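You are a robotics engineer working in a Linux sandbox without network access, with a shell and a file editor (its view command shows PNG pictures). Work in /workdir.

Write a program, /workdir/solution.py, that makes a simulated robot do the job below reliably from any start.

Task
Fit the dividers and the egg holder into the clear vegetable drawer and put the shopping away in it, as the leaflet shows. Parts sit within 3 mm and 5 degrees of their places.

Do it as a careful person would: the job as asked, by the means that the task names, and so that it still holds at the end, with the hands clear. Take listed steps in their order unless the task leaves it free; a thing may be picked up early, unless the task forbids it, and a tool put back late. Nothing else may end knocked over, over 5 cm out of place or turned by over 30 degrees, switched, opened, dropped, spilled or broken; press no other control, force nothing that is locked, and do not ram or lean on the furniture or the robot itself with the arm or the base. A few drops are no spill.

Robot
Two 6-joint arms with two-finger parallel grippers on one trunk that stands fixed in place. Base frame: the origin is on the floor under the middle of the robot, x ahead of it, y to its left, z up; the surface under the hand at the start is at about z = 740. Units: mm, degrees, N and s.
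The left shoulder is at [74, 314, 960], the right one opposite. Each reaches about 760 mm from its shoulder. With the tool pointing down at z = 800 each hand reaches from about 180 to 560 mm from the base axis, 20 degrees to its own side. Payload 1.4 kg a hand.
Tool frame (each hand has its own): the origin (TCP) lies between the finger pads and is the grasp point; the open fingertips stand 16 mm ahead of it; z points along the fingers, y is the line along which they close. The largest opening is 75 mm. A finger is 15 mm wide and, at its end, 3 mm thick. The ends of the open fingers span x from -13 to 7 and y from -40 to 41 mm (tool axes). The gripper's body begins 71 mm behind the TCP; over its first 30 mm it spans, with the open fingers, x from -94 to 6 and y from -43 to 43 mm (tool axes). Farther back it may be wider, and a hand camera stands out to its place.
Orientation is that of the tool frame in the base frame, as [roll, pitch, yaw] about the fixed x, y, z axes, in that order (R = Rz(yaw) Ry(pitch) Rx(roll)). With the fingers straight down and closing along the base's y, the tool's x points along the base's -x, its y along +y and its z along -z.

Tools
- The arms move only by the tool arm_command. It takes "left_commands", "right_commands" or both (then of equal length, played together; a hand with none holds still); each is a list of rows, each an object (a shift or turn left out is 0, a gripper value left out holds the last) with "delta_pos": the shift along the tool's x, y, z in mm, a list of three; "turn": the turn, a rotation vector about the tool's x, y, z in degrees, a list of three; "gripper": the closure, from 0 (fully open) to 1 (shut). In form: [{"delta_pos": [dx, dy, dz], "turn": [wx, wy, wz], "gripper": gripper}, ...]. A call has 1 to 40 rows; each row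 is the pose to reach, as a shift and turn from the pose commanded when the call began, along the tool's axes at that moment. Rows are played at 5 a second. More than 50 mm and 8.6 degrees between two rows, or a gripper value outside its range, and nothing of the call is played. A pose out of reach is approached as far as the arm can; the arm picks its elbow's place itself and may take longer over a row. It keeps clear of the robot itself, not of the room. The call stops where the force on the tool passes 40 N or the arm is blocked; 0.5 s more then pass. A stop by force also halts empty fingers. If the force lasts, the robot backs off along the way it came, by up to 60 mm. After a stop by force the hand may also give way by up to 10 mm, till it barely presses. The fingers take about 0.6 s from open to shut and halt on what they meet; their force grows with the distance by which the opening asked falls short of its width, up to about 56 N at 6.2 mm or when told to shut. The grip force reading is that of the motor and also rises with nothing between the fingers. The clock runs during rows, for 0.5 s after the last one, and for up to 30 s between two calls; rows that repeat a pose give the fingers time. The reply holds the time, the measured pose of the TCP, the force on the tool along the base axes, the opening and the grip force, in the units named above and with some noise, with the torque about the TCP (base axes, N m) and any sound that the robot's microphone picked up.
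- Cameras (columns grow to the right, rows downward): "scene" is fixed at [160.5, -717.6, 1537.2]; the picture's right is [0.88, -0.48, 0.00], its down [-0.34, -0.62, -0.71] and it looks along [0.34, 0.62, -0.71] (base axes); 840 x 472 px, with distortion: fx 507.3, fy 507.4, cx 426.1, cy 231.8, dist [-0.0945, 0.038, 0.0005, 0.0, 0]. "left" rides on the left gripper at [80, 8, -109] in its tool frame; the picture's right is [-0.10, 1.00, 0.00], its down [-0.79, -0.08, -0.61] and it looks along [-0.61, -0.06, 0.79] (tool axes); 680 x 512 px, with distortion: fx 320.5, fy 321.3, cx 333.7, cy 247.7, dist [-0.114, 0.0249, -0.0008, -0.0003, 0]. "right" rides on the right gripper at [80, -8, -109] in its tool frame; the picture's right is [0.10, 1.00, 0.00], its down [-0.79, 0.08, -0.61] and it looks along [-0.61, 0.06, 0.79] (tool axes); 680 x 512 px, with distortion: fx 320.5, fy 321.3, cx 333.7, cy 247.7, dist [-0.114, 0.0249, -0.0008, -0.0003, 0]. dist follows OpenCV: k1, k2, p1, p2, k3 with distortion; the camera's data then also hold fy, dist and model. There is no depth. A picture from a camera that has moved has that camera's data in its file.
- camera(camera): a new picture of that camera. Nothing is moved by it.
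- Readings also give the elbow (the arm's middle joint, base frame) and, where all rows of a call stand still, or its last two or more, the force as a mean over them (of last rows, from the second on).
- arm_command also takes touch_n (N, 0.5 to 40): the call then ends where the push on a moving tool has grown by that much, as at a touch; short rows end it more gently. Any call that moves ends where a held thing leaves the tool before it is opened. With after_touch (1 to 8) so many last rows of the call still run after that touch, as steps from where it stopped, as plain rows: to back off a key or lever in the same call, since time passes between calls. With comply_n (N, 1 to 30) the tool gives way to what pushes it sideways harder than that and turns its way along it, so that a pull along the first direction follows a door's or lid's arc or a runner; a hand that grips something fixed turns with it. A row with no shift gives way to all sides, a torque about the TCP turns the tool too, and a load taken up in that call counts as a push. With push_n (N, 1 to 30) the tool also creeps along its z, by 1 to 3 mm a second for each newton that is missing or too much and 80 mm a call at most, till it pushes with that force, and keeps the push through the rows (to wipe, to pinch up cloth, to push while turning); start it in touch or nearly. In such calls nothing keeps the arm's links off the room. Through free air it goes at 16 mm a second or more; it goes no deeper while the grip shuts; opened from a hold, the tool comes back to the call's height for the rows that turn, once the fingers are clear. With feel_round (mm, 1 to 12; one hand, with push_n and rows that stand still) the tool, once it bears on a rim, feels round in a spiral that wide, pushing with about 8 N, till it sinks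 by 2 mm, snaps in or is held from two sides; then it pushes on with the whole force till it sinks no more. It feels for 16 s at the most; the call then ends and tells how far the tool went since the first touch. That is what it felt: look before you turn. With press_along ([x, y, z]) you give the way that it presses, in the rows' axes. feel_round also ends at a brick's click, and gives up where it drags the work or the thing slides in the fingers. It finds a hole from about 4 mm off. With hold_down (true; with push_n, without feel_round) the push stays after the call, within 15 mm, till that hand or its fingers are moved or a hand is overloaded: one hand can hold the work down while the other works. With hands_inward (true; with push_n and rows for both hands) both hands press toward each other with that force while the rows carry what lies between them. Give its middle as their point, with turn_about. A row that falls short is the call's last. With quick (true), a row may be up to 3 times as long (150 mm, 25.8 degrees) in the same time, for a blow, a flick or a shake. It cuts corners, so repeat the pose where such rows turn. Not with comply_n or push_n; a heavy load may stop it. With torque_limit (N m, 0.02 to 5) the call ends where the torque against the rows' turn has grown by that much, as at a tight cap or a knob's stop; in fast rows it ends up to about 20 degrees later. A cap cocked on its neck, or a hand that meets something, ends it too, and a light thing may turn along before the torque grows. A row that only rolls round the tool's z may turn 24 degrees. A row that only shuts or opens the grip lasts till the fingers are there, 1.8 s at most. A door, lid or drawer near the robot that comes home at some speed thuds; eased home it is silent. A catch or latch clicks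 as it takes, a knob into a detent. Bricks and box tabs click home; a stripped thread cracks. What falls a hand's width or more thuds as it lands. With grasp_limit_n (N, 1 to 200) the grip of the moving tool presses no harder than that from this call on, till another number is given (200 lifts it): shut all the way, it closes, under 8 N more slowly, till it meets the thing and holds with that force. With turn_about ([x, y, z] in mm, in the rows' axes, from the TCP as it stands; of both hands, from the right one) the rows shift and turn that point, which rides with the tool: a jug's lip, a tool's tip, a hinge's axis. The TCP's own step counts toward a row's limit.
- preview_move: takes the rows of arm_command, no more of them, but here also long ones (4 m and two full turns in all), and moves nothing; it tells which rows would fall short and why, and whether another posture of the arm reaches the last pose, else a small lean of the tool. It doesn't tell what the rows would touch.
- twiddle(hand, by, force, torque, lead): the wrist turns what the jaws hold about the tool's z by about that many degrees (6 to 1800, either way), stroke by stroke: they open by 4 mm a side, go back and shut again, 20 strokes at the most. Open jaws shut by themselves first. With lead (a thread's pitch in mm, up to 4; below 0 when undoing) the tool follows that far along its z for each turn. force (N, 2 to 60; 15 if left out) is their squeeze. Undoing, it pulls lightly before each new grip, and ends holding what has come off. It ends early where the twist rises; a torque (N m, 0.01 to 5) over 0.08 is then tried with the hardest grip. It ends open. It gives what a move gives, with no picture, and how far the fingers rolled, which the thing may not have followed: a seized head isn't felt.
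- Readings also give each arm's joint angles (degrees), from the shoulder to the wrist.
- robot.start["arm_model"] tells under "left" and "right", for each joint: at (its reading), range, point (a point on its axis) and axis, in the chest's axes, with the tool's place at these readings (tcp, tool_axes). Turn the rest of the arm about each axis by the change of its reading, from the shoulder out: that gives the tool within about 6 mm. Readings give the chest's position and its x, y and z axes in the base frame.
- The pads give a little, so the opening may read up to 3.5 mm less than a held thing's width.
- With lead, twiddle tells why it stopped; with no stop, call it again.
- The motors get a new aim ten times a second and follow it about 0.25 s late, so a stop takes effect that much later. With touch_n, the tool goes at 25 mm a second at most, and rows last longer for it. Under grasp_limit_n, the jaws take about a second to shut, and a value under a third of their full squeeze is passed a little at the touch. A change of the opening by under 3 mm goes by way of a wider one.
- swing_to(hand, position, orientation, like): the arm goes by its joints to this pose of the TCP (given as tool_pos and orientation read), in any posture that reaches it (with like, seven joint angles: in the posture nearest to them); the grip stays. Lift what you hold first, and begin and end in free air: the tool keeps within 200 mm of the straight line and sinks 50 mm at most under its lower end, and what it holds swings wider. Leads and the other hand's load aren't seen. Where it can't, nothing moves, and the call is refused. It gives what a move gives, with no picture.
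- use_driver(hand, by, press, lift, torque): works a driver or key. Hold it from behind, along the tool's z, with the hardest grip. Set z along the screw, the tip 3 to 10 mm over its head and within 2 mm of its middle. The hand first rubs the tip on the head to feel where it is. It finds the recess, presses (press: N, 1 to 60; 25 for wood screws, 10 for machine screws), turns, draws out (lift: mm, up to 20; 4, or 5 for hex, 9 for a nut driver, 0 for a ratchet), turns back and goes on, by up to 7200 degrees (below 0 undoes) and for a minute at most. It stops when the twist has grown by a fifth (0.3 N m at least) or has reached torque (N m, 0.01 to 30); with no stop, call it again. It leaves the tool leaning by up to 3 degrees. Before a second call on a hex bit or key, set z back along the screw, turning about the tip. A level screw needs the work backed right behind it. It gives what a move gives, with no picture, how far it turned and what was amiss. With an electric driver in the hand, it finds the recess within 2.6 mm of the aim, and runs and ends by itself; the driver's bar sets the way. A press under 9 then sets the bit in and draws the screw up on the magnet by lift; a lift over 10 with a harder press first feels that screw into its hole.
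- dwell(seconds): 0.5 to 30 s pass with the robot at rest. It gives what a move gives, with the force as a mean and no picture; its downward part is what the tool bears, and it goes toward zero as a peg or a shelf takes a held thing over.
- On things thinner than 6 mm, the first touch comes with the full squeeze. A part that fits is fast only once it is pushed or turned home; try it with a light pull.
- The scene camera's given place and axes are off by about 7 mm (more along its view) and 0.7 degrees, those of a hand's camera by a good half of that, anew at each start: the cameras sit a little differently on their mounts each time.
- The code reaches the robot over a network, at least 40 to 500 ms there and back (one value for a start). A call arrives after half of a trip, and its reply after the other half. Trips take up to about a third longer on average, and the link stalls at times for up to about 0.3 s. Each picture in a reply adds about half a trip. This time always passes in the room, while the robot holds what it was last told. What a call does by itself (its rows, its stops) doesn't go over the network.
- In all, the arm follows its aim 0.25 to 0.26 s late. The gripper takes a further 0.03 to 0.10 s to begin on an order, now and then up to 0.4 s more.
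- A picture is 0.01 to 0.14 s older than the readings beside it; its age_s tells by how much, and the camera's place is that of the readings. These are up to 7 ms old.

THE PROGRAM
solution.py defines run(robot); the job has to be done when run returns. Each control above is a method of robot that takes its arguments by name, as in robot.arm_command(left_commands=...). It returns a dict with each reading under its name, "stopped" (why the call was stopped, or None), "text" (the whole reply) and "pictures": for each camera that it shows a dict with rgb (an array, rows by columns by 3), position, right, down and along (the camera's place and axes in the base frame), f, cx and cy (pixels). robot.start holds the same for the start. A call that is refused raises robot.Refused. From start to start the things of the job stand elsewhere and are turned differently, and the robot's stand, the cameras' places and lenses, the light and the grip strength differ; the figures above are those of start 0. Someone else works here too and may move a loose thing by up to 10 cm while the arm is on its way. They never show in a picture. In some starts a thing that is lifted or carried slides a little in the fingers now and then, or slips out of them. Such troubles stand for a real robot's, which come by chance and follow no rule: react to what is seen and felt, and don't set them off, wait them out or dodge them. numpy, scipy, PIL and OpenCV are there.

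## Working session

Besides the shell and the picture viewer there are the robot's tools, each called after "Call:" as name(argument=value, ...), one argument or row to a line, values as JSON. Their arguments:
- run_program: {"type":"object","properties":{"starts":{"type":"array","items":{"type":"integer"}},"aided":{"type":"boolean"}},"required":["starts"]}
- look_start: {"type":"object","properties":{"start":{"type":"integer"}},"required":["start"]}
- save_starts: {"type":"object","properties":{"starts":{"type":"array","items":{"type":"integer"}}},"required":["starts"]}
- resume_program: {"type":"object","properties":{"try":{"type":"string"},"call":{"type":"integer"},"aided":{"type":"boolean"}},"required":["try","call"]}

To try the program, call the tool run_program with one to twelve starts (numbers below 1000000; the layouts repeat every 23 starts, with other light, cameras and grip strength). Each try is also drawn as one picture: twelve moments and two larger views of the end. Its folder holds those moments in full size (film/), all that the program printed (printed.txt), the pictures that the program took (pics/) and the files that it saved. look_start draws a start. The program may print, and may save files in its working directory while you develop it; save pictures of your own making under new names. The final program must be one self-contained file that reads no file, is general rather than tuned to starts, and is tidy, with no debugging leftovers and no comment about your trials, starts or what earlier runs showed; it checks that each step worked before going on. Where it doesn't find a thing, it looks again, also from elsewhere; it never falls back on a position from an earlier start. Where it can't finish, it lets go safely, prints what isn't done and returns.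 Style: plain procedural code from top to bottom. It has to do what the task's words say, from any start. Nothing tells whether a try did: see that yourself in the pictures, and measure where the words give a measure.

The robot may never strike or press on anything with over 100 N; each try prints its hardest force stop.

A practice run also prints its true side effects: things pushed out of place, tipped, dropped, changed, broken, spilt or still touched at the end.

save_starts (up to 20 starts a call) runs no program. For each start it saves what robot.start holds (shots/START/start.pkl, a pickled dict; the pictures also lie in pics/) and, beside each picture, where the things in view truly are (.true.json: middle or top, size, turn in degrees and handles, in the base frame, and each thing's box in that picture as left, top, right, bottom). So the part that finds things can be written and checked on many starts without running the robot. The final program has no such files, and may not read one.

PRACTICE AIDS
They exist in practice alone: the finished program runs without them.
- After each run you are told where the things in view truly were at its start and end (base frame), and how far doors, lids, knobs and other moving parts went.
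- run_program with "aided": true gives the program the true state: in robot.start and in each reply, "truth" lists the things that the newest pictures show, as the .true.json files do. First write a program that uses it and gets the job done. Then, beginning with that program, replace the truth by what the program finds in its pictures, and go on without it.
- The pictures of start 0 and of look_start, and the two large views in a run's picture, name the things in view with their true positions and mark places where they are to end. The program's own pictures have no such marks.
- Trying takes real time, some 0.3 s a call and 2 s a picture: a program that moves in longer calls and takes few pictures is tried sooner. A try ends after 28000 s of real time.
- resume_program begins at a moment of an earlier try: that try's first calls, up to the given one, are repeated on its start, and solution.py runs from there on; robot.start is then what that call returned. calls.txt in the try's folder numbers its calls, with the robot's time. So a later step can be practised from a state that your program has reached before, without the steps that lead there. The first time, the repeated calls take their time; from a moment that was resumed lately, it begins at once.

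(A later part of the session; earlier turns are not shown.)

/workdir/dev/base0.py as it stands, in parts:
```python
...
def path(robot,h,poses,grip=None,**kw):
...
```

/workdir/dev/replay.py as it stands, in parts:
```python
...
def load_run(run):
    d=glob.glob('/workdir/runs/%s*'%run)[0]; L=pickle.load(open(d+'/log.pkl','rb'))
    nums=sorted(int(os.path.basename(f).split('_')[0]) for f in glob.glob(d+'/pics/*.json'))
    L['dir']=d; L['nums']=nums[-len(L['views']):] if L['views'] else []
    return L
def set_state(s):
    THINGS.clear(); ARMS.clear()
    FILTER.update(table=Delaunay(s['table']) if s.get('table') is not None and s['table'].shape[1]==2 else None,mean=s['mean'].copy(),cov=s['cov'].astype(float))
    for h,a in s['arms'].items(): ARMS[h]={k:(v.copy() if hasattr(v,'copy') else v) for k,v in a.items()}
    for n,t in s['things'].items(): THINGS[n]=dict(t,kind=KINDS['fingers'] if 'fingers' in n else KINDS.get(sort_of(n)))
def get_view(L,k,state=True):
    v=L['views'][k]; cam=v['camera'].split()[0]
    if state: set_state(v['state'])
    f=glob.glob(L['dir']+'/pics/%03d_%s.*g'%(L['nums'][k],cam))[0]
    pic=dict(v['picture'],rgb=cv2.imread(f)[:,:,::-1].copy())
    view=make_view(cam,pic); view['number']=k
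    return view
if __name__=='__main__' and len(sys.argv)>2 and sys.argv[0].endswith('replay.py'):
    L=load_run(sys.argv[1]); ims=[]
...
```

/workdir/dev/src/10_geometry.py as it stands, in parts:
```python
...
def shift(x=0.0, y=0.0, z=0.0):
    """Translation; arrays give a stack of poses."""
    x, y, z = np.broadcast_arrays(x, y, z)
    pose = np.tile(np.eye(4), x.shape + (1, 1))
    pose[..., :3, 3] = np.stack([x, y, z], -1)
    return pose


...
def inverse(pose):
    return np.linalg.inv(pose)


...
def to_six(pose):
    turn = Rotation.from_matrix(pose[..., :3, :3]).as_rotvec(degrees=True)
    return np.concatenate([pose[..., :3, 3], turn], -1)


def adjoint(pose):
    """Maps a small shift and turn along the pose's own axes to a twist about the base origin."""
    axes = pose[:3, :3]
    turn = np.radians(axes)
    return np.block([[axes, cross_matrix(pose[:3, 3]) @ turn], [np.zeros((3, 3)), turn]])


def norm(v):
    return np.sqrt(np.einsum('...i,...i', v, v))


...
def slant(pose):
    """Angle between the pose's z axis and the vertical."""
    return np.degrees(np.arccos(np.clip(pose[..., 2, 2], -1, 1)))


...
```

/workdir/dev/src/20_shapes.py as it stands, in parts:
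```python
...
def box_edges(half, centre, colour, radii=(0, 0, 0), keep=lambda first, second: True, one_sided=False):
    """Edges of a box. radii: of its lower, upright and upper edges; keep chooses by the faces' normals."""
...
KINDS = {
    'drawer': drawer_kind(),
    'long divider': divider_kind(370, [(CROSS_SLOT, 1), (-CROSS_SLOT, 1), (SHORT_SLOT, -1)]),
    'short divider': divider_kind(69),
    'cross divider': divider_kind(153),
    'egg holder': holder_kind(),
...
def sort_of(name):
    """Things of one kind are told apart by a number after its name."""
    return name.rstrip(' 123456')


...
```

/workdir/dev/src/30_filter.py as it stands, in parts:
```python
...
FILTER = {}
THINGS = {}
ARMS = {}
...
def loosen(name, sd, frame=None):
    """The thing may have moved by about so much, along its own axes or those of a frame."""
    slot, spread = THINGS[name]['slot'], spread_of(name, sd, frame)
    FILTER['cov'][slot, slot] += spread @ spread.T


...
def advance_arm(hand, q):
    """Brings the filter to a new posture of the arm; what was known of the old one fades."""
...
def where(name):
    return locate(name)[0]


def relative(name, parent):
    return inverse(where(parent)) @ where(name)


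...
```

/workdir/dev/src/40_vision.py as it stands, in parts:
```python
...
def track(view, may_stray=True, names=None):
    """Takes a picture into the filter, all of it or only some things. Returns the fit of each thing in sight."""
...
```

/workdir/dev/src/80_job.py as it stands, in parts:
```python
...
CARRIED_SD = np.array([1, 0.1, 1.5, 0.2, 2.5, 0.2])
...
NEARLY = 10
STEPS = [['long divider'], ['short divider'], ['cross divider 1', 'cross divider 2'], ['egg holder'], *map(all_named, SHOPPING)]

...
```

View /workdir/view/a.png

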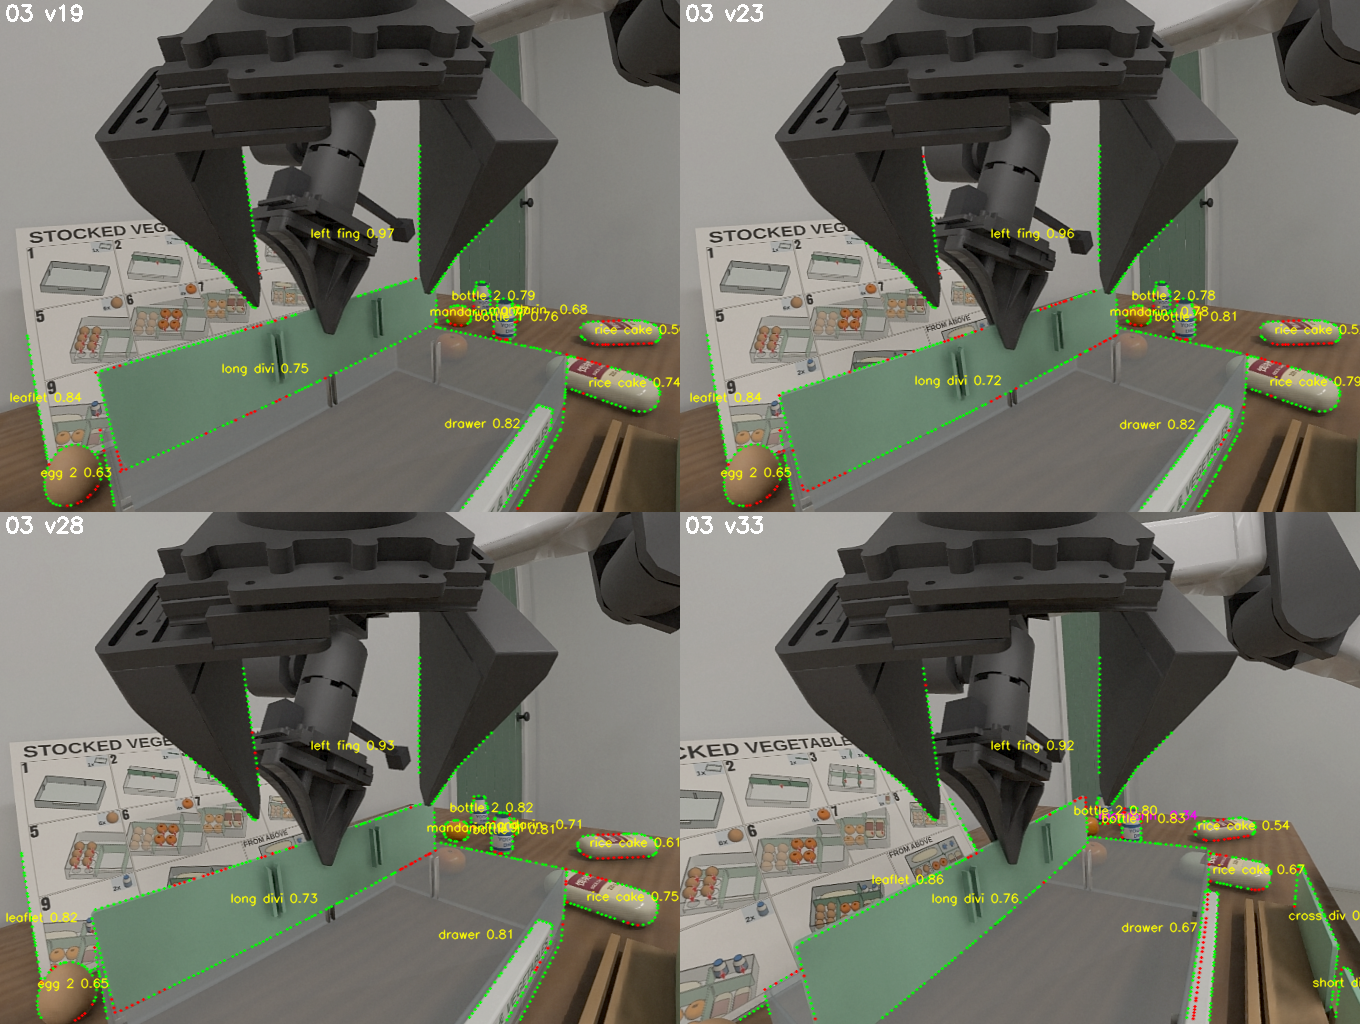

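```bash
cd /workdir; cat dev/src/40_vision.py
```

```text
# ---------------------------------------------------------------- seeing

RANDOM = np.random.default_rng(0)


def project(view, points):
    """Pixels of points given in the camera's frame; those that it can't see land far outside."""
    lens = view['lens']
    k1, k2, p1, p2, k3 = lens['dist']
    depth = np.maximum(points[..., 2], 1e-3)
    x, y = points[..., 0] / depth, points[..., 1] / depth
    seen = (x * x + y * y < 3.5) & (depth > 15)
    x, y = np.where(seen, x, -2.5), np.where(seen, y, -2.5)
    r = x * x + y * y
    bulge = 1 + r * (k1 + r * (k2 + r * k3))
    column = lens['f'] * (x * bulge + 2 * p1 * x * y + p2 * (r + 2 * x * x)) + lens['cx']
    row = lens['fy'] * (y * bulge + p1 * (r + 2 * y * y) + 2 * p2 * x * y) + lens['cy']
    return np.where(seen[..., None], np.stack([column, row], -1), -999.0)


def pixel(image, at):
    """Nearest pixels; outside the picture, those of its border."""
    height, width = image.shape[:2]
    row, column = np.clip(at[..., 1] + 0.5, 0, height - 1).astype(int), np.clip(at[..., 0] + 0.5, 0, width - 1).astype(int)
    return image.reshape(height * width, *image.shape[2:]).take(row * width + column, 0)


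def colour_match(colours, which, shade=0.0):
    """How well colours fit their ranges, from 0 to 1; shade allows them to be that much darker."""
    ranges = COLOUR_RANGE[np.asarray(which, int)] - np.float32([[shade, 0], [0, 0], [0, 0]])
    excess = np.maximum(np.maximum(ranges[..., 0] - colours, colours - ranges[..., 1]), 0) / COLOUR_SOFT
    return np.exp(-0.5 * norm(excess) ** 2)


def mask_robot(view):
    """Marks the border of the picture and the pixels that the robot may cover."""
    mask = np.zeros(view['colour'].shape[:2], np.uint8)
    cv2.rectangle(mask, (0, 0), (mask.shape[1] - 1, mask.shape[0] - 1), 1, 5)
    to_camera = inverse(where(view['camera']))
    for hand, arm in ARMS.items():
        balls = hand_balls(arm['opening'])
        points = carry(to_camera @ where(hand), balls[:, :3])
        for finger in np.split(points[:2 * len(FINGER_POINTS)], 2):
            for low, high in ((-15, 17), (-33, -13), (-70, -29)):
                at = project(view, finger[(FINGER_POINTS[:, 2] > low) & (FINGER_POINTS[:, 2] < high)])
                if (at > -999).all():
                    hull = cv2.convexHull(at.round().astype(np.int32))
                    cv2.fillConvexPoly(mask, hull, 1)
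                    cv2.polylines(mask, [hull], True, 1, int(2 + 5 * view['lens']['f'] / norm(finger[0])))
        links = arm_balls(hand, arm['joints'])
        points = np.vstack([points[-len(BODY_BALLS):], carry(to_camera, links[:, :3])])
        for at, point, radius in zip(project(view, points), points, np.r_[BODY_BALLS[:, 3], links[:, 3]]):
            if at[0] > -999 and point[2] > 2 * radius:
                cv2.circle(mask, tuple(at.astype(int).tolist()), int((radius + 4) * view['lens']['f'] / point[2]), 1, -1)
    view['masked'] = mask > 0


def make_view(camera, picture):
    """Prepares a picture: its colours relative to the table's wood, and what the robot hides."""
    if camera in ARMS:
        take_reading(camera, picture_pose(picture) @ inverse(THINGS[camera + ' camera']['base']))
    rgb = cv2.GaussianBlur(picture['rgb'].astype(np.float32), (0, 0), 0.8) + 6
    red, green, blue = np.moveaxis(np.log(rgb), -1, 0)
    colour = np.dstack([(red + green + blue) / 3, red - blue, green - (red + blue) / 2])
    view = dict(camera=camera + ' camera', lens={key: picture[key] for key in ('f', 'fy', 'cx', 'cy', 'dist')}, colour=colour,
                arms=postures(), pose=where(camera + ' camera'))
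    mask_robot(view)
    table = np.stack(grid(span(240, 820, 8), span(-720, 650, 8), [TABLE_Z]), -1)
    at = project(view, carry(inverse(where(view['camera'])), table))
    at = at[~pixel(view['masked'], at)]
    sample = pixel(colour, at)
    at = at[(abs(sample[:, 1] - 0.65) < 0.3) & (abs(sample[:, 2] - 0.03) < 0.09)]
    eye = THINGS[view['camera']]
    if len(at) > 30:
        eye['wood'] = np.median(pixel(colour, at), 0), np.median(pixel(rgb, at), 0)
    wood_colour, wood_rgb = eye.get('wood', (np.float32([4.1, 0.6, 0.03]), np.float32([80, 62, 45])))
    view.update(colour=(colour - wood_colour).astype(np.float16), light=(2000 * rgb / wood_rgb).astype(np.uint16))
    DEBUG(view.update(picture=picture) if '__OFFLINE__' in globals() else None)
    return view


def postures():
    return {hand: (arm['joints'], arm['opening']) for hand, arm in ARMS.items()}


def return_to(arms):
    """Sets the filter's arms to postures that they once had."""
    for hand, (q, opening) in arms.items():
        advance_arm(hand, q)
        ARMS[hand]['opening'] = opening


def outline(view, kind, poses):
    """Outline samples of a kind at a stack of poses in the camera's frame.

    Returns for each sample: its pose's number, its edge, the outward way in the thing's frame,
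    the pixel, the outward way in the picture, and pixels per mm."""
    edges = kind['edges']
    eyes = inverse(poses)[:, :3, 3]
    first = eyes @ edges[:, 3:6].T - (edges[:, :3] * edges[:, 3:6]).sum(1)
    second = eyes @ edges[:, 6:9].T - (edges[:, :3] * edges[:, 6:9]).sum(1)
    which, k = np.nonzero((first * second < 0) & ((first > 0) | (edges[:, 10] == 0)))
    edges = edges[k]
    outward = unit(edges[:, 3:6] * abs(second[which, k, None]) + edges[:, 6:9] * abs(first[which, k, None]))
    edges[:, :3] += edges[:, 11:12] * outward
    axes = poses[which, :3, :3]
    point = np.einsum('nij,nj->ni', axes, edges[:, :3]) + poses[which, :3, 3]
    way = np.einsum('nij,nj->ni', axes, outward)
    at = project(view, point)
    tangent = unit(project(view, point + 0.2 * unit(np.cross(point, way))) - at)
    normal = np.c_[tangent[:, 1], -tangent[:, 0]]
    scale = ((project(view, point + 0.2 * way) - at) * normal).sum(1) / 0.2
    return which, edges, outward, at, normal, scale


def room_solids(names, known=None):
    """The solids of these things: for each the pose of its middle in the base frame, and its row."""
    poses, rows = [np.zeros((0, 4, 4))], [np.zeros((0, 8))]
    for name in names:
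        solids = THINGS[name]['kind']['solids']
        poses.append(locate(name, known)[0] @ shift(*solids[:, :3].T))
        rows.append(solids)
    return np.concatenate(poses), np.concatenate(rows)


def hidden(points, eye, solids):
    """Which of the points have a solid between them and the eye."""
    poses, rows = solids
    to_solid = inverse(poses)
    start = carry(to_solid, points)
    way = carry(to_solid, eye[None]) - start + 1e-9
    ends = np.stack([(sign * (rows[:, None, 3:6] + 0.5) - start) / way for sign in (-1, 1)])
    enter, leave = np.maximum(ends.min(0).max(-1), 1.5 / norm(way)), np.minimum(ends.max(0).min(-1), 1)
    s, k = np.nonzero(enter < leave)
    share = enter[s, k] + (leave - enter)[s, k] * np.array([[0.25], [0.5], [0.75]])
    inside = solid_distance(rows[s], start[s, k] + share[..., None] * way[s, k]).min(0) < 0.5
    return np.isin(np.arange(len(points)), k[inside])


def edge_candidates(view, at, normal, colours, reach, masked):
    """The likeliest edges along each sample's normal: their offsets (pixels) and weights."""
    steps = np.arange(-reach - 3, reach + 4)
    line = at[:, None] + steps[:, None] * normal[:, None]
    profile = 0
    for aside in (-1.5, 0, 1.5):
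        spots = (line + aside * normal[:, None, ::-1] * (1, -1)).astype(np.float32)
        profile = profile + cv2.remap(view['light'], spots[..., 0], spots[..., 1], cv2.INTER_LINEAR,
                                      borderMode=cv2.BORDER_REPLICATE).astype(np.float32)
    slope = norm(profile[:, 4:-2] - profile[:, 2:-4])
    before, middle, after = slope[:, :-2], slope[:, 1:-1], slope[:, 2:]
    offset = steps[4:-4] + np.clip((before - after) / (2 * (before - 2 * middle + after) - 1e-9), -0.5, 0.5)
    lit, shaded = (colour_match(pixel(view['colour'], line), colours[:, None], shade) for shade in (0, 1.1))
    match = 0.15 * lit + 0.85 * shaded
    inner, outer = np.maximum(match[:, 1:-7], match[:, 2:-6]), match[:, 7:-1]
    contrast = middle / norm(profile[:, 4:-4])
    weight = contrast ** 2 / (contrast ** 2 + 0.04 ** 2) * inner * (1 - 0.25 * outer)
    weight *= (middle > before) & (middle >= after) & ~(masked & pixel(view['masked'], line[:, 4:-4]))
    best = np.argsort(-weight, 1)[:, :4]
    return np.take_along_axis(offset, best, 1), np.take_along_axis(weight, best, 1)


def fit_outline(view, kind, camera, pose, solids, mean, cov):
    """Fits a kind's outline to a picture, given a prior on the shift and turn from its pose.

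    Returns None where too little of it is in sight."""
    start = pose @ from_six(mean)
    _, edges, outward, at, normal, scale = outline(view, kind, (inverse(camera) @ start)[None])
    masked = kind is not KINDS['fingers']
    keep = np.flatnonzero(~pixel(view['masked'], at) if masked else at[:, 0] > 0)
    cells = np.c_[at[keep] // 5, normal[keep] > 0]
    keep = keep[np.unique(cells, axis=0, return_index=True)[1]]
    keep = keep[~hidden(carry(start, edges[keep, :3]), camera[:3, 3], solids)]
    if len(keep) < 8:
        return None
    edges, outward, at, normal, scale = (a[keep] for a in (edges, outward, at, normal, scale))
    rate = scale[:, None] * np.c_[outward, np.radians(np.cross(edges[:, :3], outward))]
    spread = np.percentile(np.sqrt(((rate @ cov) * rate).sum(1).clip(0)), 90)
    offset, weight = edge_candidates(view, at, normal, edges[:, 9], int(np.clip(2.5 * spread + 5, 6, 60)), masked)
    noise = np.hypot(0.5, kind['rough'] * scale)
    values, vectors = np.linalg.eigh(cov)
    root = vectors * np.sqrt(values.clip(0))
    white = rate @ root

    def closeness(guess, blur):
        miss = (offset - (guess @ white.T)[..., None]) / np.hypot(noise, blur)[:, None]
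        return weight * np.exp(-0.5 * miss ** 2)

    def merit(guess, blur):
        return np.log(closeness(guess, blur).max(-1) + 0.2).sum(-1) - (guess ** 2).sum(-1)

    guesses, width = np.zeros((1, 6)), 1.3
    while spread * width > 1.5:
        drawn = guesses[RANDOM.integers(len(guesses), size=400)] + RANDOM.normal(size=(400, 6)) * width
        drawn, width = np.vstack([guesses, drawn]), width / 2
        guesses = drawn[np.argsort(-merit(drawn, spread * width * 0.7))[:12]]
    for blur in (1.5, 1.0, 0.7, 0.5, 0.3, 0, 0):
        close = closeness(guesses, blur)
        share = close / (close.sum(-1, keepdims=True) + 0.08) / (noise ** 2 + blur ** 2)[:, None] / 3
        normal_matrix = np.einsum('gn,ni,nj->gij', share.sum(-1), white, white) + np.eye(6)
        guesses = np.linalg.solve(normal_matrix, ((share * offset).sum(-1) @ white)[..., None])[..., 0]
    best = np.argmax(merit(guesses, 0))
    information = rate.T @ (share[best].sum(-1)[:, None] * rate)
    return dict(count=len(keep), support=closeness(guesses[best], 1.0).max(-1).mean(), surprise=norm(guesses[best]),
                change=root @ guesses[best], information=information,
                pull=rate.T @ (share[best] * offset).sum(-1) + information @ mean,
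                DEBUG=(edges, outward, at, normal, scale, offset, close[best], rate))


def shaped_things():
    return [name for name, thing in THINGS.items() if thing['kind'] and thing['kind'] is not KINDS['fingers']
            and not thing.get('lost')]


def solids_around(name, known=None):
    return room_solids([other for other in shaped_things() if other != name and 'fingers' not in name], known)


def to_fit(view):
    """The things whose outlines are to be fitted to a picture, the large ones first."""
    hand = THINGS[view['camera']]['parent']
    edge_on = [name for name in RACK_PLACES if hand and ARMS[hand]['holds'] == name]
    fingers = [hand + ' fingers'] if hand and ARMS[hand]['opening'] > FULL_OPEN - 0.6 else []
    return fingers + sorted((name for name in shaped_things() if name not in edge_on + ['rack']),
                            key=lambda name: -THINGS[name]['kind']['size'])


def fit_all(view, names):
    """Updates the filter with the outline of each of these things that is in sight; returns their fits."""
    prior_mean, prior_cov = FILTER['mean'].copy(), FILTER['cov'].copy()
    for _ in range(3):
        mask_robot(view)
        known, fits = {}, {}
        camera, camera_twist = locate(view['camera'], known)
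        mean, cov = prior_mean.copy(), prior_cov.copy()
        for name in names:
            pose, twist = locate(name, known)
            kind = THINGS[name]['kind']
            change = np.linalg.solve(adjoint(pose), twist - camera_twist)
            expected, shared = change @ (mean - FILTER['mean']), cov @ change.T
            fit = fit_outline(view, kind, camera, pose, solids_around(name, known), expected, change @ shared)
            if fit is None:
                continue
            fits[name] = fit
            fit['good'] = fit['support'] > 0.42 and fit['surprise'] < 5
            if fit['good']:
                floor = np.diag(np.repeat([1, np.degrees(1 / kind['size'])], 3) ** 2) * (0.15 + kind['rough'] / 2) ** 2
                soften = inverse(np.eye(6) + fit['information'] @ floor)
                information, pull = soften @ fit['information'], soften @ fit['pull']
                gain = shared @ inverse(np.eye(6) + information @ change @ shared)
                mean = mean + gain @ (pull - information @ expected)
                cov = cov - gain @ information @ shared.T
        FILTER.update(mean=mean, cov=(cov + cov.T) / 2)
        view['pose'] = where(view['camera'])
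        if norm(to_six(inverse(camera) @ view['pose']) * (1, 1, 1, 4, 4, 4)) < 4:
            break
    return fits


def stray_of(name):
    """How far a thing may have slid in the fingers or been nudged, and along which axes."""
    parent, size = THINGS[name]['parent'], THINGS[name]['kind']['size']
    if parent in ARMS:
        return [5, 0.1, 6, 0.2, 10, 0.2], where(parent)
    if name in RACK_PLACES:
        return [0.3, 0, 3, 0, 120 / size, 0] if parent == 'drawer' else [2, 1, 3, 1, 120 / size, 0.3], where(name)
    if parent == 'egg holder':
        return [0.5, 0.5, 1.5, 10, 10, 0], where(name) @ shift(0, 0, 16)
    lean = 4 * (sort_of(name) in ('egg', 'mandarin'))
    return [5, 5, 1.0 * (parent is not None), lean, lean, 200 / size], where(name)


def has_strayed(view, name, fit):
    """Whether the picture shows a thing clearly better a little aside of where it is thought to be."""
    held = THINGS[name]['parent'] in ARMS
    enough, resting = 20 + 10 * held + 40 * (name == 'egg holder'), name in RACK_PLACES and not held
    if fit['count'] < enough or 'fingers' in name or (fit['good'] and fit['support'] > (0.5 if resting else 0.7)):
        return False
    spread = spread_of(name, *stray_of(name))
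    wider = fit_outline(view, THINGS[name]['kind'], view['pose'], where(name), solids_around(name), np.zeros(6),
                        spread @ spread.T + np.diag(doubt(name, view['camera']) ** 2))
    return bool(wider) and wider['support'] > max(0.55, fit['support'] + (0.12 if fit['surprise'] < 5 else -0.03))


def track(view, may_stray=True, names=None):
    """Takes a picture into the filter, all of it or only some things. Returns the fit of each thing in sight."""
    now = postures()
    return_to(view['arms'])
    before, names = dict(mean=FILTER['mean'].copy(), cov=FILTER['cov'].copy()), names or to_fit(view)
    fits = fit_all(view, names)
    strays = [name for name, fit in fits.items() if may_stray and has_strayed(view, name, fit)]
    if strays:
        DEBUG('  strays', {name: round(fits[name]['support'], 2) for name in strays})
        FILTER.update(before)
        for name in strays:
            loosen(name, *stray_of(name))
        fits = fit_all(view, names)
    return_to(now)
    return fits


def edge_maps(view):
    """How much every second pixel looks like an edge (0 to 250), for eight ways of its normal."""
    if 'edge maps' not in view:
        light = cv2.GaussianBlur(view['light'].astype(np.float32), (0, 0), 1.0)
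        across, down = (cv2.Sobel(light, -1, *way) / 4 / norm(light)[..., None] for way in ((1, 0), (0, 1)))
        slopes = [(2500 * np.minimum(norm(across * np.cos(a) + down * np.sin(a)), 0.1)).astype(np.uint8)
                  for a in np.float32(np.arange(8) * np.pi / 8)]
        ridges = [cv2.dilate(cv2.subtract(slopes[k], slopes[k - 4]), np.ones((3, 3))) for k in range(8)]
        view['edge maps'] = np.dstack([cv2.GaussianBlur(ridge, (0, 0), 1.5)[::2, ::2] for ridge in ridges])
    return view['edge maps']


def colour_score(view, kind, poses):
    """For poses in the camera's frame: the summed match of the spots in sight, and their number."""
    at = project(view, carry(poses, kind['spots'][:, :3]))
    seen = ~pixel(view['masked'], at)
    return (colour_match(pixel(view['colour'], at), kind['spots'][:, 3]) * seen).sum(1), seen.sum(1)


def outline_score(view, kind, poses):
    """The same for the outline."""
    sparse = dict(edges=kind['edges'][np.random.default_rng(0).permutation(len(kind['edges']))[:450]])
    which, edges, _, at, normal, _ = outline(view, sparse, poses)
    seen = ~pixel(view['masked'], at)
    which, edges, at, normal = which[seen], edges[seen], at[seen], normal[seen]
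    way = np.round(np.arctan2(normal[:, 1], normal[:, 0]) * 8 / np.pi).astype(int) % 8
    score = pixel(edge_maps(view), at / 2)[np.arange(len(at)), way] / 250
    score *= colour_match(pixel(view['colour'], at - 4 * normal), edges[:, 9])
    return np.bincount(which, score, len(poses)), np.bincount(which, minlength=len(poses))


def pooled(scorer, views, kind, poses, slack):
    """A score's mean over all that the pictures show of each pose; slack favours what is well seen."""
    sums = np.zeros((2, len(poses)))
    for view in views:
        to_camera = inverse(view['pose'])
        middles = carry(to_camera, poses[:, :3, 3])
        margin = kind['size'] * view['lens']['f'] / norm(middles)[:, None]
        at = project(view, middles)
        near = ((at > -margin) & (at < view['masked'].shape[::-1] + margin)).all(1)
        near = np.flatnonzero(near & (norm(middles) < 1.9 * view['lens']['f'] + kind['size']))
        batch = 4000 if scorer is colour_score else 300
        for start in range(0, len(near), batch):
            some = near[start:start + batch]
            sums[:, some] += scorer(view, kind, to_camera @ poses[some])
    return sums[0] / (sums[1] + slack)


def on_table(x, y, yaw=0.0):
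    return shift(x, y, TABLE_Z) @ spin(Z, yaw)


def propose(views, kind, places, turns, wanted):
    """The likeliest poses of a kind, well apart from each other, among these places and turns."""
    middle = dict(spots=kind['spots'][[np.argmin(norm(carry(turns[0], kind['spots'][:, :3])[:, :2]))]], size=0)
    places = places[pooled(colour_score, views, middle, places @ turns[0], 0.3) > 0.25]
    colour = np.array([pooled(colour_score, views, kind, places @ turn, 0.3 * len(kind['spots'])) for turn in turns])
    turn, place = np.nonzero(colour > 0.4 * colour.max(initial=0))
    poses, colour = places[place] @ turns[turn], colour[turn, place]
    colour *= 1 - 0.8 * pooled(colour_score, views, dict(kind, spots=kind['around']), poses, 0.1)
    best = np.argsort(-colour)[:1500]
    poses, score = poses[best], pooled(outline_score, views, kind, poses[best], 25) * colour[best]
    chosen = []
    while len(chosen) < wanted and score.max(initial=0) > 0.02:
        chosen.append(poses[np.argmax(score)])
        score[norm(poses[:, :3, 3] - chosen[-1][:3, 3]) < 20] = 0
    return chosen


def refine(views, name, pose, solids):
    """Fits the place and the tilt of a round thing to all the pictures together."""
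    spread = np.linalg.solve(adjoint(np.eye(4)), adjoint(middle_of(name))) * (3, 3, 3, 9, 9, 0)
    mean, cov = np.zeros(6), spread @ spread.T
    for view in views * 2:
        fit = fit_outline(view, KINDS[sort_of(name)], view['pose'], pose, solids, mean, cov)
        if fit and fit['support'] > 0.3:
            mean = mean + fit['change']
            cov = cov @ inverse(np.eye(6) + fit['information'] @ cov) + spread @ spread.T / 9
    return pose @ from_six(mean)


def confirm(views, kind, pose, solids):
    """How well the pictures bear out a kind at about this pose, from 0 to 1."""
    cov = np.diag(np.square([3, 3, 1.5, 0.4, 0.4, 3 if kind['period'] else 0.01]))
    fits = [(view, fit_outline(view, kind, view['pose'], pose, solids, np.zeros(6), cov)) for view in views]
    fits = [(view, fit) for view, fit in fits if fit]
    if not fits:
        return 0.0
    support = sum(fit['support'] * fit['count'] for _, fit in fits) / (sum(fit['count'] for _, fit in fits) + 10)
    return support * np.sqrt(pooled(colour_score, [view for view, _ in fits], kind, pose[None], 0.1)[0])


def distance_to(solids, points):
    """Distance from each point to the nearest solid."""
    least = np.full(len(points), 999.0)
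    for pose, row in zip(*solids):
        least = np.minimum(least, solid_distance(row, carry(inverse(pose), points)))
    return least


def free_places(leave_out=()):
    """Places all over the table on which no known thing stands."""
    places = on_table(*grid(span(215, 850, 5), span(-790, 660, 5)))
    solids = room_solids([name for name in shaped_things() if name not in leave_out])
    return places[distance_to(solids, places[:, :3, 3] + 8 * Z) > 12]


def find(names, views, places, yaws=None, may_topple=False):
    """Looks for things of one kind at these places; returns the names of those that it found."""
    sort = sort_of(names[0])
    kind, solids = KINDS[sort], room_solids([name for name in shaped_things() if name not in names])
    yaws = np.arange(0, kind['period'] or 1, 8.0) if yaws is None else np.array(yaws)
    poses = propose(views, kind, places, spin(Z, yaws), len(names) + 4)
    scored = [(confirm(views, kind, pose, solids), pose) for pose in poses]
    for tilt in TOPPLES[sort][1] if may_topple and sort in TOPPLES else ():
        poses = propose(views, kind, places, toppled(sort, tilt, np.arange(0, 360, 20.0)), 8)
        poses = [refine(views, sort, pose, solids) for pose in poses]
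        scored += [(confirm(views, kind, pose, solids) - 0.05, pose) for pose in poses]
    scored.sort(key=lambda pair: -pair[0])
    DEBUG(names[0], ' '.join('%.2f(%d,%d,%d,%d,t%d)' % (score, *pose[:3, 3], heading(pose), slant(pose)) for score, pose in scored[:len(names) + 4]))
    found = []
    for score, pose in scored:
        alike = [name for name in shaped_things() if THINGS[name]['kind'] is kind and (name in found or name not in names)]
        if score > 0.3 and len(found) < len(names) and distance_to(room_solids(alike), (pose @ middle_of(sort))[None, :3, 3] + Z)[0] > 12:
            found.append(names[len(found)])
            set_thing(found[-1], None, pose, [5, 5, 0.3, 0, 0, 4 if kind['period'] else 0])
    return found
```

```bash
cd /workdir; cat > dev/t25.py <<'EOF'
# held dividers at the stages: estimate vs truth
exec(open('/workdir/dev/replay.py').read().split("if __name__")[0])
import re
for d in sorted(sum([glob.glob('/workdir/runs/%s_start*'%r) for r in sys.argv[1].split(',')],[])):
    if not os.path.exists(d+'/log.pkl'): continue
    L=load_run(os.path.basename(d)); lines=open(d+'/debug.txt').read().split('\n')
    name=None; out=[]
    for i,l in enumerate(lines):
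        if l.startswith('>>'):
            name=l[3:].split(' to ')[0]; first=True; slid=None; hand=l.split(' cost')[0].split()[-1]
        if name and 'divider' in name:
            if 'slid [' in l and slid is None: slid=np.array(l.split('[')[1].split(']')[0].split(),float)
            if 'stage 45' in l and first:
                first=False
                ks=[int(re.match(r'  v(\d+)',x).group(1)) for x in lines[i-6:i] if re.match(r'  v\d+',x)]
                k=ks[-2]; v=L['views'][k]; off=np.array(l.split('[')[1].split(']')[0].split(),float)
                set_state(L['views'][k+1]['state'])
                for h in ARMS: ARMS[h]['joints']=v['state']['arms'][h]['joints']
                P=relative(name,'drawer')@shift(0,0,35); W=(where(name)@shift(0,0,35))[:3,3]
                ts=[x for x in v['truth'] if x['name']==sort_of(name)]; D=[x for x in v['truth'] if x['name']=='vegetable drawer']
                if not ts or not D: continue
                x=min(ts,key=lambda x:norm(np.array(x['centre'])-W)); D=D[0]
                a=np.radians(D['yaw']+90); R=np.array([[np.cos(a),np.sin(a)],[-np.sin(a),np.cos(a)]])
                p=R@(np.array(x['centre'][:2])-D['centre'][:2])-(6,0)
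                ax=0 if 'long' in name else 1
                out.append('%s/%s e%+.1f t%d(%.1f) r%+.1f%s'%(name[0]+name[-1],hand[0],p[ax]-P[ax,3],x['tilt'],slant(P),slid[3],' FAIL' if off[2::3].max()>5 else ''))
    print(os.path.basename(d)[:3],os.path.basename(d)[9:],' | '.join(out))
EOF
python3 dev/t25.py 020,023,025
```

```text
020 46 lr/l e-0.8 t0(0.4) r-0.0 | sr/l e+0.7 t0(0.3) r+0.1 | c2/l e-0.8 t0(0.5) r-0.4 | c1/l e+1.3 t0(0.1) r+0.2
020 47 lr/r e-0.1 t0(0.3) r+0.3 | sr/r e-0.9 t1(0.8) r-0.1 | c1/r e-0.0 t0(0.1) r+0.5 | c2/l e-0.6 t1(0.4) r-0.8
020 48 lr/r e-0.5 t1(0.4) r+0.6 | sr/r e+0.5 t0(0.4) r-0.0 | c1/r e-0.2 t1(0.9) r+0.2 | c2/r e-0.9 t0(0.4) r+0.3
020 52 lr/r e-0.7 t2(0.3) r+1.7 | sr/r e-2.4 t0(0.1) r+0.2 | c1/r e-0.1 t0(0.2) r+0.3 | c2/r e-1.5 t0(0.2) r+0.5
020 56 lr/r e-0.3 t1(0.0) r+0.9 | sr/r e-1.8 t0(0.4) r-0.1 | c1/r e-1.0 t1(0.4) r+1.3 | c2/r e+0.6 t0(0.0) r+0.4
020 59 lr/r e+0.0 t0(0.1) r+0.5 FAIL | sr/r e-0.8 t0(0.1) r-0.6 | c1/r e-1.5 t1(0.1) r+0.2 | c2/r e-1.4 t1(0.1) r+0.6
020 66 lr/l e-1.0 t1(0.0) r-0.5 | sr/r e-1.6 t0(0.4) r-0.3 | c1/r e-0.4 t1(0.4) r+0.2 | c2/r e-0.3 t1(0.1) r+1.0
020 67 lr/l e-1.0 t0(0.2) r+0.3 | sr/r e+0.9 t0(0.2) r-0.0 | c2/l e-0.6 t0(0.5) r-0.2 | c1/l e+0.8 t1(0.0) r-0.3
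020 68 lr/l e-1.3 t1(0.5) r+0.2 | sr/r e+1.1 t1(0.5) r+0.9 | c1/l e-0.6 t0(0.3) r-0.5 | c2/r e+0.0 t1(0.2) r+0.4
023 69 lr/l e-1.6 t0(0.6) r-0.3 | lr/l e-0.6 t0(0.3) r-0.3 | sr/l e-1.0 t0(0.3) r+0.2 | c2/l e-1.2 t1(0.3) r-0.5 | c1/l e+0.3 t1(0.0) r+0.4
023 70 lr/r e-0.8 t1(0.1) r+0.3 | sr/r e-0.7 t0(0.2) r+0.1 | c1/r e+0.2 t0(0.4) r+0.6 | c2/l e+0.7 t0(0.3) r+0.1
023 71 lr/r e-1.8 t0(0.4) r+0.9 FAIL | sr/r e-1.7 t0(0.4) r-0.1 | c1/r e+0.1 t1(0.3) r+0.9 | c2/r e+0.5 t0(0.2) r+0.4
023 75 lr/r e-1.2 t1(0.1) r+1.2 | sr/r e-1.5 t1(0.4) r+0.3 | c1/r e-0.7 t1(0.4) r+0.5 | c2/r e-0.6 t0(0.3) r-0.5
023 77 lr/l e+0.1 t0(0.2) r-0.2 | sr/r e-1.2 t0(0.5) r-0.2 | c2/l e+0.2 t0(0.3) r-0.1 | c1/r e+0.2 t1(0.2) r+0.8
023 82 lr/r e-1.2 t0(0.1) r+0.7 | sr/r e-1.1 t0(0.4) r+0.0 | c1/r e+1.2 t1(0.1) r+0.8 | c2/r e+1.1 t1(0.3) r+0.5
023 89 lr/l e-0.9 t1(0.4) r-0.5 | sr/r e+0.2 t0(0.6) r+0.4 | c1/r e-0.5 t0(0.1) r+0.0 | c2/r e+0.5 t1(0.5) r+0.8
023 91 lr/l e-0.5 t1(0.1) r-0.2 | sr/r e+0.3 t2(0.6) r+1.0 FAIL | c1/l e+1.9 t0(0.3) r-0.5 | c2/r e-1.2 t0(0.3) r+0.1
025 101 lr/r e-0.4 t0(0.2) r+0.5 | sr/r e-0.2 t0(0.1) r-0.2 | c1/r e-0.3 t0(0.4) r+0.1 | c2/r e-0.6 t0(0.0) r+0.2
025 102 lr/r e+4.6 t4(0.4) r+2.4 FAIL
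025 103 lr/r e-1.0 t2(0.3) r+1.4 FAIL
025 104 lr/r e-0.9 t1(0.4) r+1.4 FAIL | sr/r e-0.0 t0(0.3) r+0.3 | c1/r e-0.2 t0(0.6) r+0.2 | c2/r e-0.3 t0(0.3) r+0.3 FAIL
025 95 lr/r e-0.1 t1(0.4) r+0.7 | sr/r e+1.0 t0(0.2) r+0.2 | c1/r e-1.1 t0(0.2) r+0.6 | c2/r e+0.2 t0(0.1) r+0.4
025 96 lr/l e-1.1 t1(0.3) r-0.2 | sr/r e-0.5 t1(0.5) r+0.3 | c2/l e-0.4 t0(0.1) r-0.1 | c1/r e-0.5 t1(0.1) r+0.4
025 97 lr/l e-0.5 t0(0.1) r-0.4 | sr/r e-1.4 t0(0.3) r-0.1 | c1/r e+0.5 t1(0.1) r+1.0 | c2/r e+0.5 t1(0.3) r+0.5
025 99 lr/r e-1.2 t1(0.1) r+1.1 | sr/r e+1.3 t1(0.2) r+0.6 FAIL | c1/r e-1.3 t1(0.4) r+0.3 | c2/r e+0.1 t1(0.1) r+0.8
```

```bash
cd /workdir; cat > dev/t26.py <<'EOF'
# replay of divider insertions with other priors / models
exec(open('/workdir/dev/replay.py').read().split("if __name__")[0])
import re
DEBUG=lambda *a,**k:None
cases=[]
for d in sorted(sum([glob.glob('/workdir/runs/%s_start*'%r) for r in '020,023,025'.split(',')],[])):
    if not os.path.exists(d+'/log.pkl') or '102' in d: continue
    L=load_run(os.path.basename(d)); lines=open(d+'/debug.txt').read().split('\n'); name=None
    for i,l in enumerate(lines):
        if l.startswith('>>'): name=l[3:].split(' to ')[0]; ks=None; hand=l.split(' cost')[0].split()[-1]
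        if name and 'divider' in name:
            if l.startswith('   gripped'): ks=[]
            if 'SETBACK' in l or 'AGAIN' in l: ks=None
            m=re.match(r'  v(\d+)',l)
            if m and ks is not None: ks.append(int(m.group(1)))
            if 'stage 45' in l and ks:
                ks=ks[:-1]; small=dict(dir=L['dir'],nums=L['nums'],views={k:L['views'][k] for k in ks})
                cases.append((os.path.basename(d),name,hand,ks,small)); ks=None
def replay(case,roll_sd,walk):
    d,name,hand,ks,L=case
    set_state(L['views'][ks[0]]['state']); r0=relative(name,hand)
    if roll_sd is not None:
        slot=THINGS[name]['slot']; H=np.zeros((6,len(FILTER['mean']))); H[:,slot]=np.linalg.solve(adjoint(where(hand)),adjoint(where(name)))
        h=H[3]; s=FILTER['cov']@h; FILTER['cov']-=np.outer(s,s)/(h@s+roll_sd**2)
    for n,k in enumerate(ks):
        v=L['views'][k]
        for h in ARMS: advance_arm(h,v['state']['arms'][h]['joints']); ARMS[h]['opening']=v['state']['arms'][h]['opening']
        if n>1:
            loosen('drawer',[0.3,0.3,0,0,0,0.08]); loosen(name,CARRIED_SD/3*(1,1,1,walk,1,1),where(hand))
        track(get_view(L,k,False),False,[n for n in ('left fingers' if hand=='right' else 'right fingers','drawer','leaflet','long divider',name) ] if False else None)
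    P=relative(name,'drawer')@shift(0,0,35); W=(where(name)@shift(0,0,35))[:3,3]
    ts=[x for x in v['truth'] if x['name']==sort_of(name)]; D=[x for x in v['truth'] if x['name']=='vegetable drawer'][0]
    x=min(ts,key=lambda x:norm(np.array(x['centre'])-W))
    a=np.radians(D['yaw']+90); R=np.array([[np.cos(a),np.sin(a)],[-np.sin(a),np.cos(a)]])
    p=R@(np.array(x['centre'][:2])-D['centre'][:2])-(6,0); ax=0 if 'long' in name else 1
    return p[ax]-P[ax,3], p[1-ax]-P[1-ax,3], x['centre'][2]-W[2], x['tilt'], np.degrees(P[ax,2]), to_six(inverse(relative(name,hand))@r0)[3]
def model(length,thick,height):
    for s,l in (('long divider',370),('short divider',69),('cross divider',153)):
        KINDS[s]['edges']=box_edges((l/2-length,thick,height),(0,0,35),'green')
if __name__=='__main__':
    sel=[c for c in cases if sys.argv[1] in c[1]]
    for spec in sys.argv[2:]:
        roll,walk,l,t,h=eval(spec); model(l,t,h)
        res=np.array([replay(c,roll,walk) for c in sel])
        for hand in ARMS:
            r=res[[c[2]==hand for c in sel]]
            if len(r): print(spec,hand,len(r),'e/along/z/tilt/estlean/roll mean',r.mean(0),'sd',r.std(0),'|lean|-tilt rms %.2f'%np.sqrt(np.mean((abs(r[:,4])-r[:,3])**2)),flush=True)
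EOF
time python3 dev/t26.py long "None,1,.4,1.9,34.8" ".12,0.2,.4,1.9,34.8" "None,1,.4,1.9,35.1" "None,1,.4,1.9,34.5"
```

```text
None,1,.4,1.9,34.8 left 10 e/along/z/tilt/estlean/roll mean [-0.62  0.43  0.36  0.5  -0.05  0.54] sd [0.42 0.39 0.26 0.5  0.22 0.22] |lean|-tilt rms 0.60
None,1,.4,1.9,34.8 right 14 e/along/z/tilt/estlean/roll mean [-0.61 -0.88 -1.04  0.79  0.07  0.96] sd [0.46 0.84 6.44 0.67 0.27 0.58] |lean|-tilt rms 0.97
.12,0.2,.4,1.9,34.8 left 10 e/along/z/tilt/estlean/roll mean [-0.69  0.32  0.38  0.5   0.07  0.39] sd [0.47 0.53 0.32 0.5  0.24 0.24] |lean|-tilt rms 0.57
.12,0.2,.4,1.9,34.8 right 14 e/along/z/tilt/estlean/roll mean [-1.15 -0.65 -0.78  0.79  0.74  0.21] sd [0.59 1.15 6.51 0.67 0.37 0.09] |lean|-tilt rms 0.46
None,1,.4,1.9,35.1 left 10 e/along/z/tilt/estlean/roll mean [-0.92  0.5   0.63  0.5  -0.56  1.05] sd [0.45 0.44 0.32 0.5  0.19 0.22] |lean|-tilt rms 0.59
None,1,.4,1.9,35.1 right 14 e/along/z/tilt/estlean/roll mean [-0.8  -0.85 -0.93  0.79 -0.3   1.32] sd [0.48 0.85 6.49 0.67 0.54 0.57] |lean|-tilt rms 0.68
None,1,.4,1.9,34.5 left 10 e/along/z/tilt/estlean/roll mean [-0.37  0.34  0.12  0.5   0.47  0.03] sd [0.5  0.39 0.29 0.5  0.27 0.21] |lean|-tilt rms 0.45
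None,1,.4,1.9,34.5 right 14 e/along/z/tilt/estlean/roll mean [-0.31 -0.87 -1.28  0.79  0.64  0.41] sd [0.5  0.83 6.42 0.67 0.22 0.5 ] |lean|-tilt rms 0.76
real	0m52.650s
user	0m49.732s
sys	0m2.521s
```

```bash
cd /workdir; (python3 dev/t26.py long "None,1,.4,1.9,34.3" "None,1,.4,1.5,34.5" "None,1,.7,1.7,34.4" ".12,0.2,.4,1.9,34.3" ".12,0.2,.4,1.5,34.5" ".12,0.2,.7,1.7,34.4" > /tmp/a.txt &  python3 dev/t26.py cross "None,1,.4,1.9,34.8" "None,1,.4,1.9,34.3" "None,1,.4,1.5,34.5" ".12,0.2,.4,1.9,34.3" > /tmp/b.txt; wait; python3 dev/t26.py short "None,1,.4,1.9,34.8" "None,1,.4,1.9,34.3" "None,1,.4,1.5,34.5" ".12,0.2,.4,1.9,34.3" > /tmp/c.txt); cat /tmp/a.txt; echo; cat /tmp/b.txt; echo; cat /tmp/c.txt
```

```text
None,1,.4,1.9,34.3 left 10 e/along/z/tilt/estlean/roll mean [-0.2   0.28 -0.04  0.5   0.82 -0.32] sd [0.54 0.37 0.3  0.5  0.29 0.21] |lean|-tilt rms 0.54
None,1,.4,1.9,34.3 right 14 e/along/z/tilt/estlean/roll mean [-0.13 -0.86 -1.43  0.79  1.01  0.04] sd [0.49 0.82 6.38 0.67 0.24 0.46] |lean|-tilt rms 0.72
None,1,.4,1.5,34.5 left 10 e/along/z/tilt/estlean/roll mean [ 0.1   0.26 -0.23  0.5   0.96 -0.44] sd [0.49 0.41 0.31 0.5  0.27 0.22] |lean|-tilt rms 0.65
None,1,.4,1.5,34.5 right 14 e/along/z/tilt/estlean/roll mean [ 0.   -0.88 -1.45  0.79  1.07 -0.01] sd [0.47 0.82 6.37 0.67 0.23 0.51] |lean|-tilt rms 0.78
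None,1,.7,1.7,34.4 left 10 e/along/z/tilt/estlean/roll mean [ 0.14  0.48 -0.31  0.5   0.85 -0.33] sd [0.47 0.47 0.32 0.5  0.26 0.26] |lean|-tilt rms 0.59
None,1,.7,1.7,34.4 right 14 e/along/z/tilt/estlean/roll mean [ 0.05 -1.14 -1.53  0.79  1.05  0.01] sd [0.51 0.79 6.35 0.67 0.25 0.5 ] |lean|-tilt rms 0.76
.12,0.2,.4,1.9,34.3 left 10 e/along/z/tilt/estlean/roll mean [-0.01  0.29 -0.14  0.5   0.6  -0.07] sd [0.66 0.32 0.36 0.5  0.37 0.13] |lean|-tilt rms 0.41
.12,0.2,.4,1.9,34.3 right 14 e/along/z/tilt/estlean/roll mean [-0.14 -0.85 -1.47  0.79  1.04  0.  ] sd [0.57 0.82 6.37 0.67 0.33 0.13] |lean|-tilt rms 0.52
.12,0.2,.4,1.5,34.5 left 10 e/along/z/tilt/estlean/roll mean [ 0.26  0.33 -0.3   0.5   0.71 -0.16] sd [0.66 0.33 0.45 0.5  0.38 0.14] |lean|-tilt rms 0.47
.12,0.2,.4,1.5,34.5 right 14 e/along/z/tilt/estlean/roll mean [ 0.01 -0.66 -1.53  0.79  1.11 -0.05] sd [0.67 1.11 6.37 0.67 0.32 0.17] |lean|-tilt rms 0.56
.12,0.2,.7,1.7,34.4 left 10 e/along/z/tilt/estlean/roll mean [ 0.34  0.5  -0.42  0.5   0.64 -0.09] sd [0.55 0.4  0.33 0.5  0.33 0.13] |lean|-tilt rms 0.43
.12,0.2,.7,1.7,34.4 right 14 e/along/z/tilt/estlean/roll mean [-0.01 -0.93 -1.55  0.79  1.1  -0.04] sd [0.62 1.06 6.36 0.67 0.33 0.15] |lean|-tilt rms 0.55

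None,1,.4,1.9,34.8 left 12 e/along/z/tilt/estlean/roll mean [ 0.14 -0.12 -0.07  0.33 -0.04  0.23] sd [0.92 0.79 0.61 0.47 0.13 0.31] |lean|-tilt rms 0.51
None,1,.4,1.9,34.8 right 34 e/along/z/tilt/estlean/roll mean [-0.23  0.31 -0.45  0.53  0.08  0.49] sd [0.7  0.8  3.28 0.5  0.17 0.52] |lean|-tilt rms 0.67
None,1,.4,1.9,34.3 left 12 e/along/z/tilt/estlean/roll mean [ 0.38  0.08  0.04  0.33  0.31 -0.14] sd [1.23 1.24 1.31 0.47 0.91 0.87] |lean|-tilt rms 0.85
None,1,.4,1.9,34.3 right 34 e/along/z/tilt/estlean/roll mean [-0.63  0.38 -0.69  0.53 -0.75 -0.21] sd [0.65 0.81 3.24 0.5  0.38 0.29] |lean|-tilt rms 0.42
None,1,.4,1.5,34.5 left 12 e/along/z/tilt/estlean/roll mean [ 0.41 -0.47  0.18  0.33  0.33 -0.15] sd [1.16 1.03 1.22 0.47 0.89 0.86] |lean|-tilt rms 0.83
None,1,.4,1.5,34.5 right 34 e/along/z/tilt/estlean/roll mean [-0.79  0.42 -0.79  0.53 -0.87 -0.32] sd [0.73 0.84 3.2  0.5  0.25 0.25] |lean|-tilt rms 0.51
.12,0.2,.4,1.9,34.3 left 12 e/along/z/tilt/estlean/roll mean [ 0.48  0.04 -0.86  0.33  0.28 -0.09] sd [1.23 1.23 2.85 0.47 0.42 0.17] |lean|-tilt rms 0.33
.12,0.2,.4,1.9,34.3 right 34 e/along/z/tilt/estlean/roll mean [-0.68  0.39 -0.7   0.53 -0.58 -0.03] sd [0.64 0.83 3.24 0.5  0.35 0.09] |lean|-tilt rms 0.31

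None,1,.4,1.9,34.8 left 2 e/along/z/tilt/estlean/roll mean [ 0.03  0.32  0.62  0.   -0.29  0.6 ] sd [0.86 0.81 0.45 0.   0.03 0.05] |lean|-tilt rms 0.29
None,1,.4,1.9,34.8 right 21 e/along/z/tilt/estlean/roll mean [-0.55  0.16  0.46  0.33  0.12  0.37] sd [1.02 1.08 0.56 0.56 0.17 0.32] |lean|-tilt rms 0.59
None,1,.4,1.9,34.3 left 2 e/along/z/tilt/estlean/roll mean [0.39 0.58 0.79 0.   0.25 0.07] sd [0.57 0.75 0.01 0.   0.21 0.2 ] |lean|-tilt rms 0.32
None,1,.4,1.9,34.3 right 21 e/along/z/tilt/estlean/roll mean [-0.79  0.31  0.55  0.33 -0.21  0.05] sd [1.   1.04 0.47 0.56 0.32 0.29] |lean|-tilt rms 0.52
None,1,.4,1.5,34.5 left 2 e/along/z/tilt/estlean/roll mean [ 0.04 -0.51  1.05  0.    0.16  0.17] sd [0.01 0.42 0.3  0.   0.29 0.31] |lean|-tilt rms 0.33
None,1,.4,1.5,34.5 right 21 e/along/z/tilt/estlean/roll mean [-1.    0.43  0.45  0.33 -0.29 -0.03] sd [0.98 0.93 0.54 0.56 0.32 0.26] |lean|-tilt rms 0.50
.12,0.2,.4,1.9,34.3 left 2 e/along/z/tilt/estlean/roll mean [0.4  0.6  0.84 0.   0.01 0.32] sd [0.61 0.78 0.08 0.   0.08 0.08] |lean|-tilt rms 0.08
.12,0.2,.4,1.9,34.3 right 21 e/along/z/tilt/estlean/roll mean [-0.79  0.31  0.54  0.33 -0.24  0.03] sd [0.99 1.05 0.48 0.56 0.42 0.15] |lean|-tilt rms 0.37
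```

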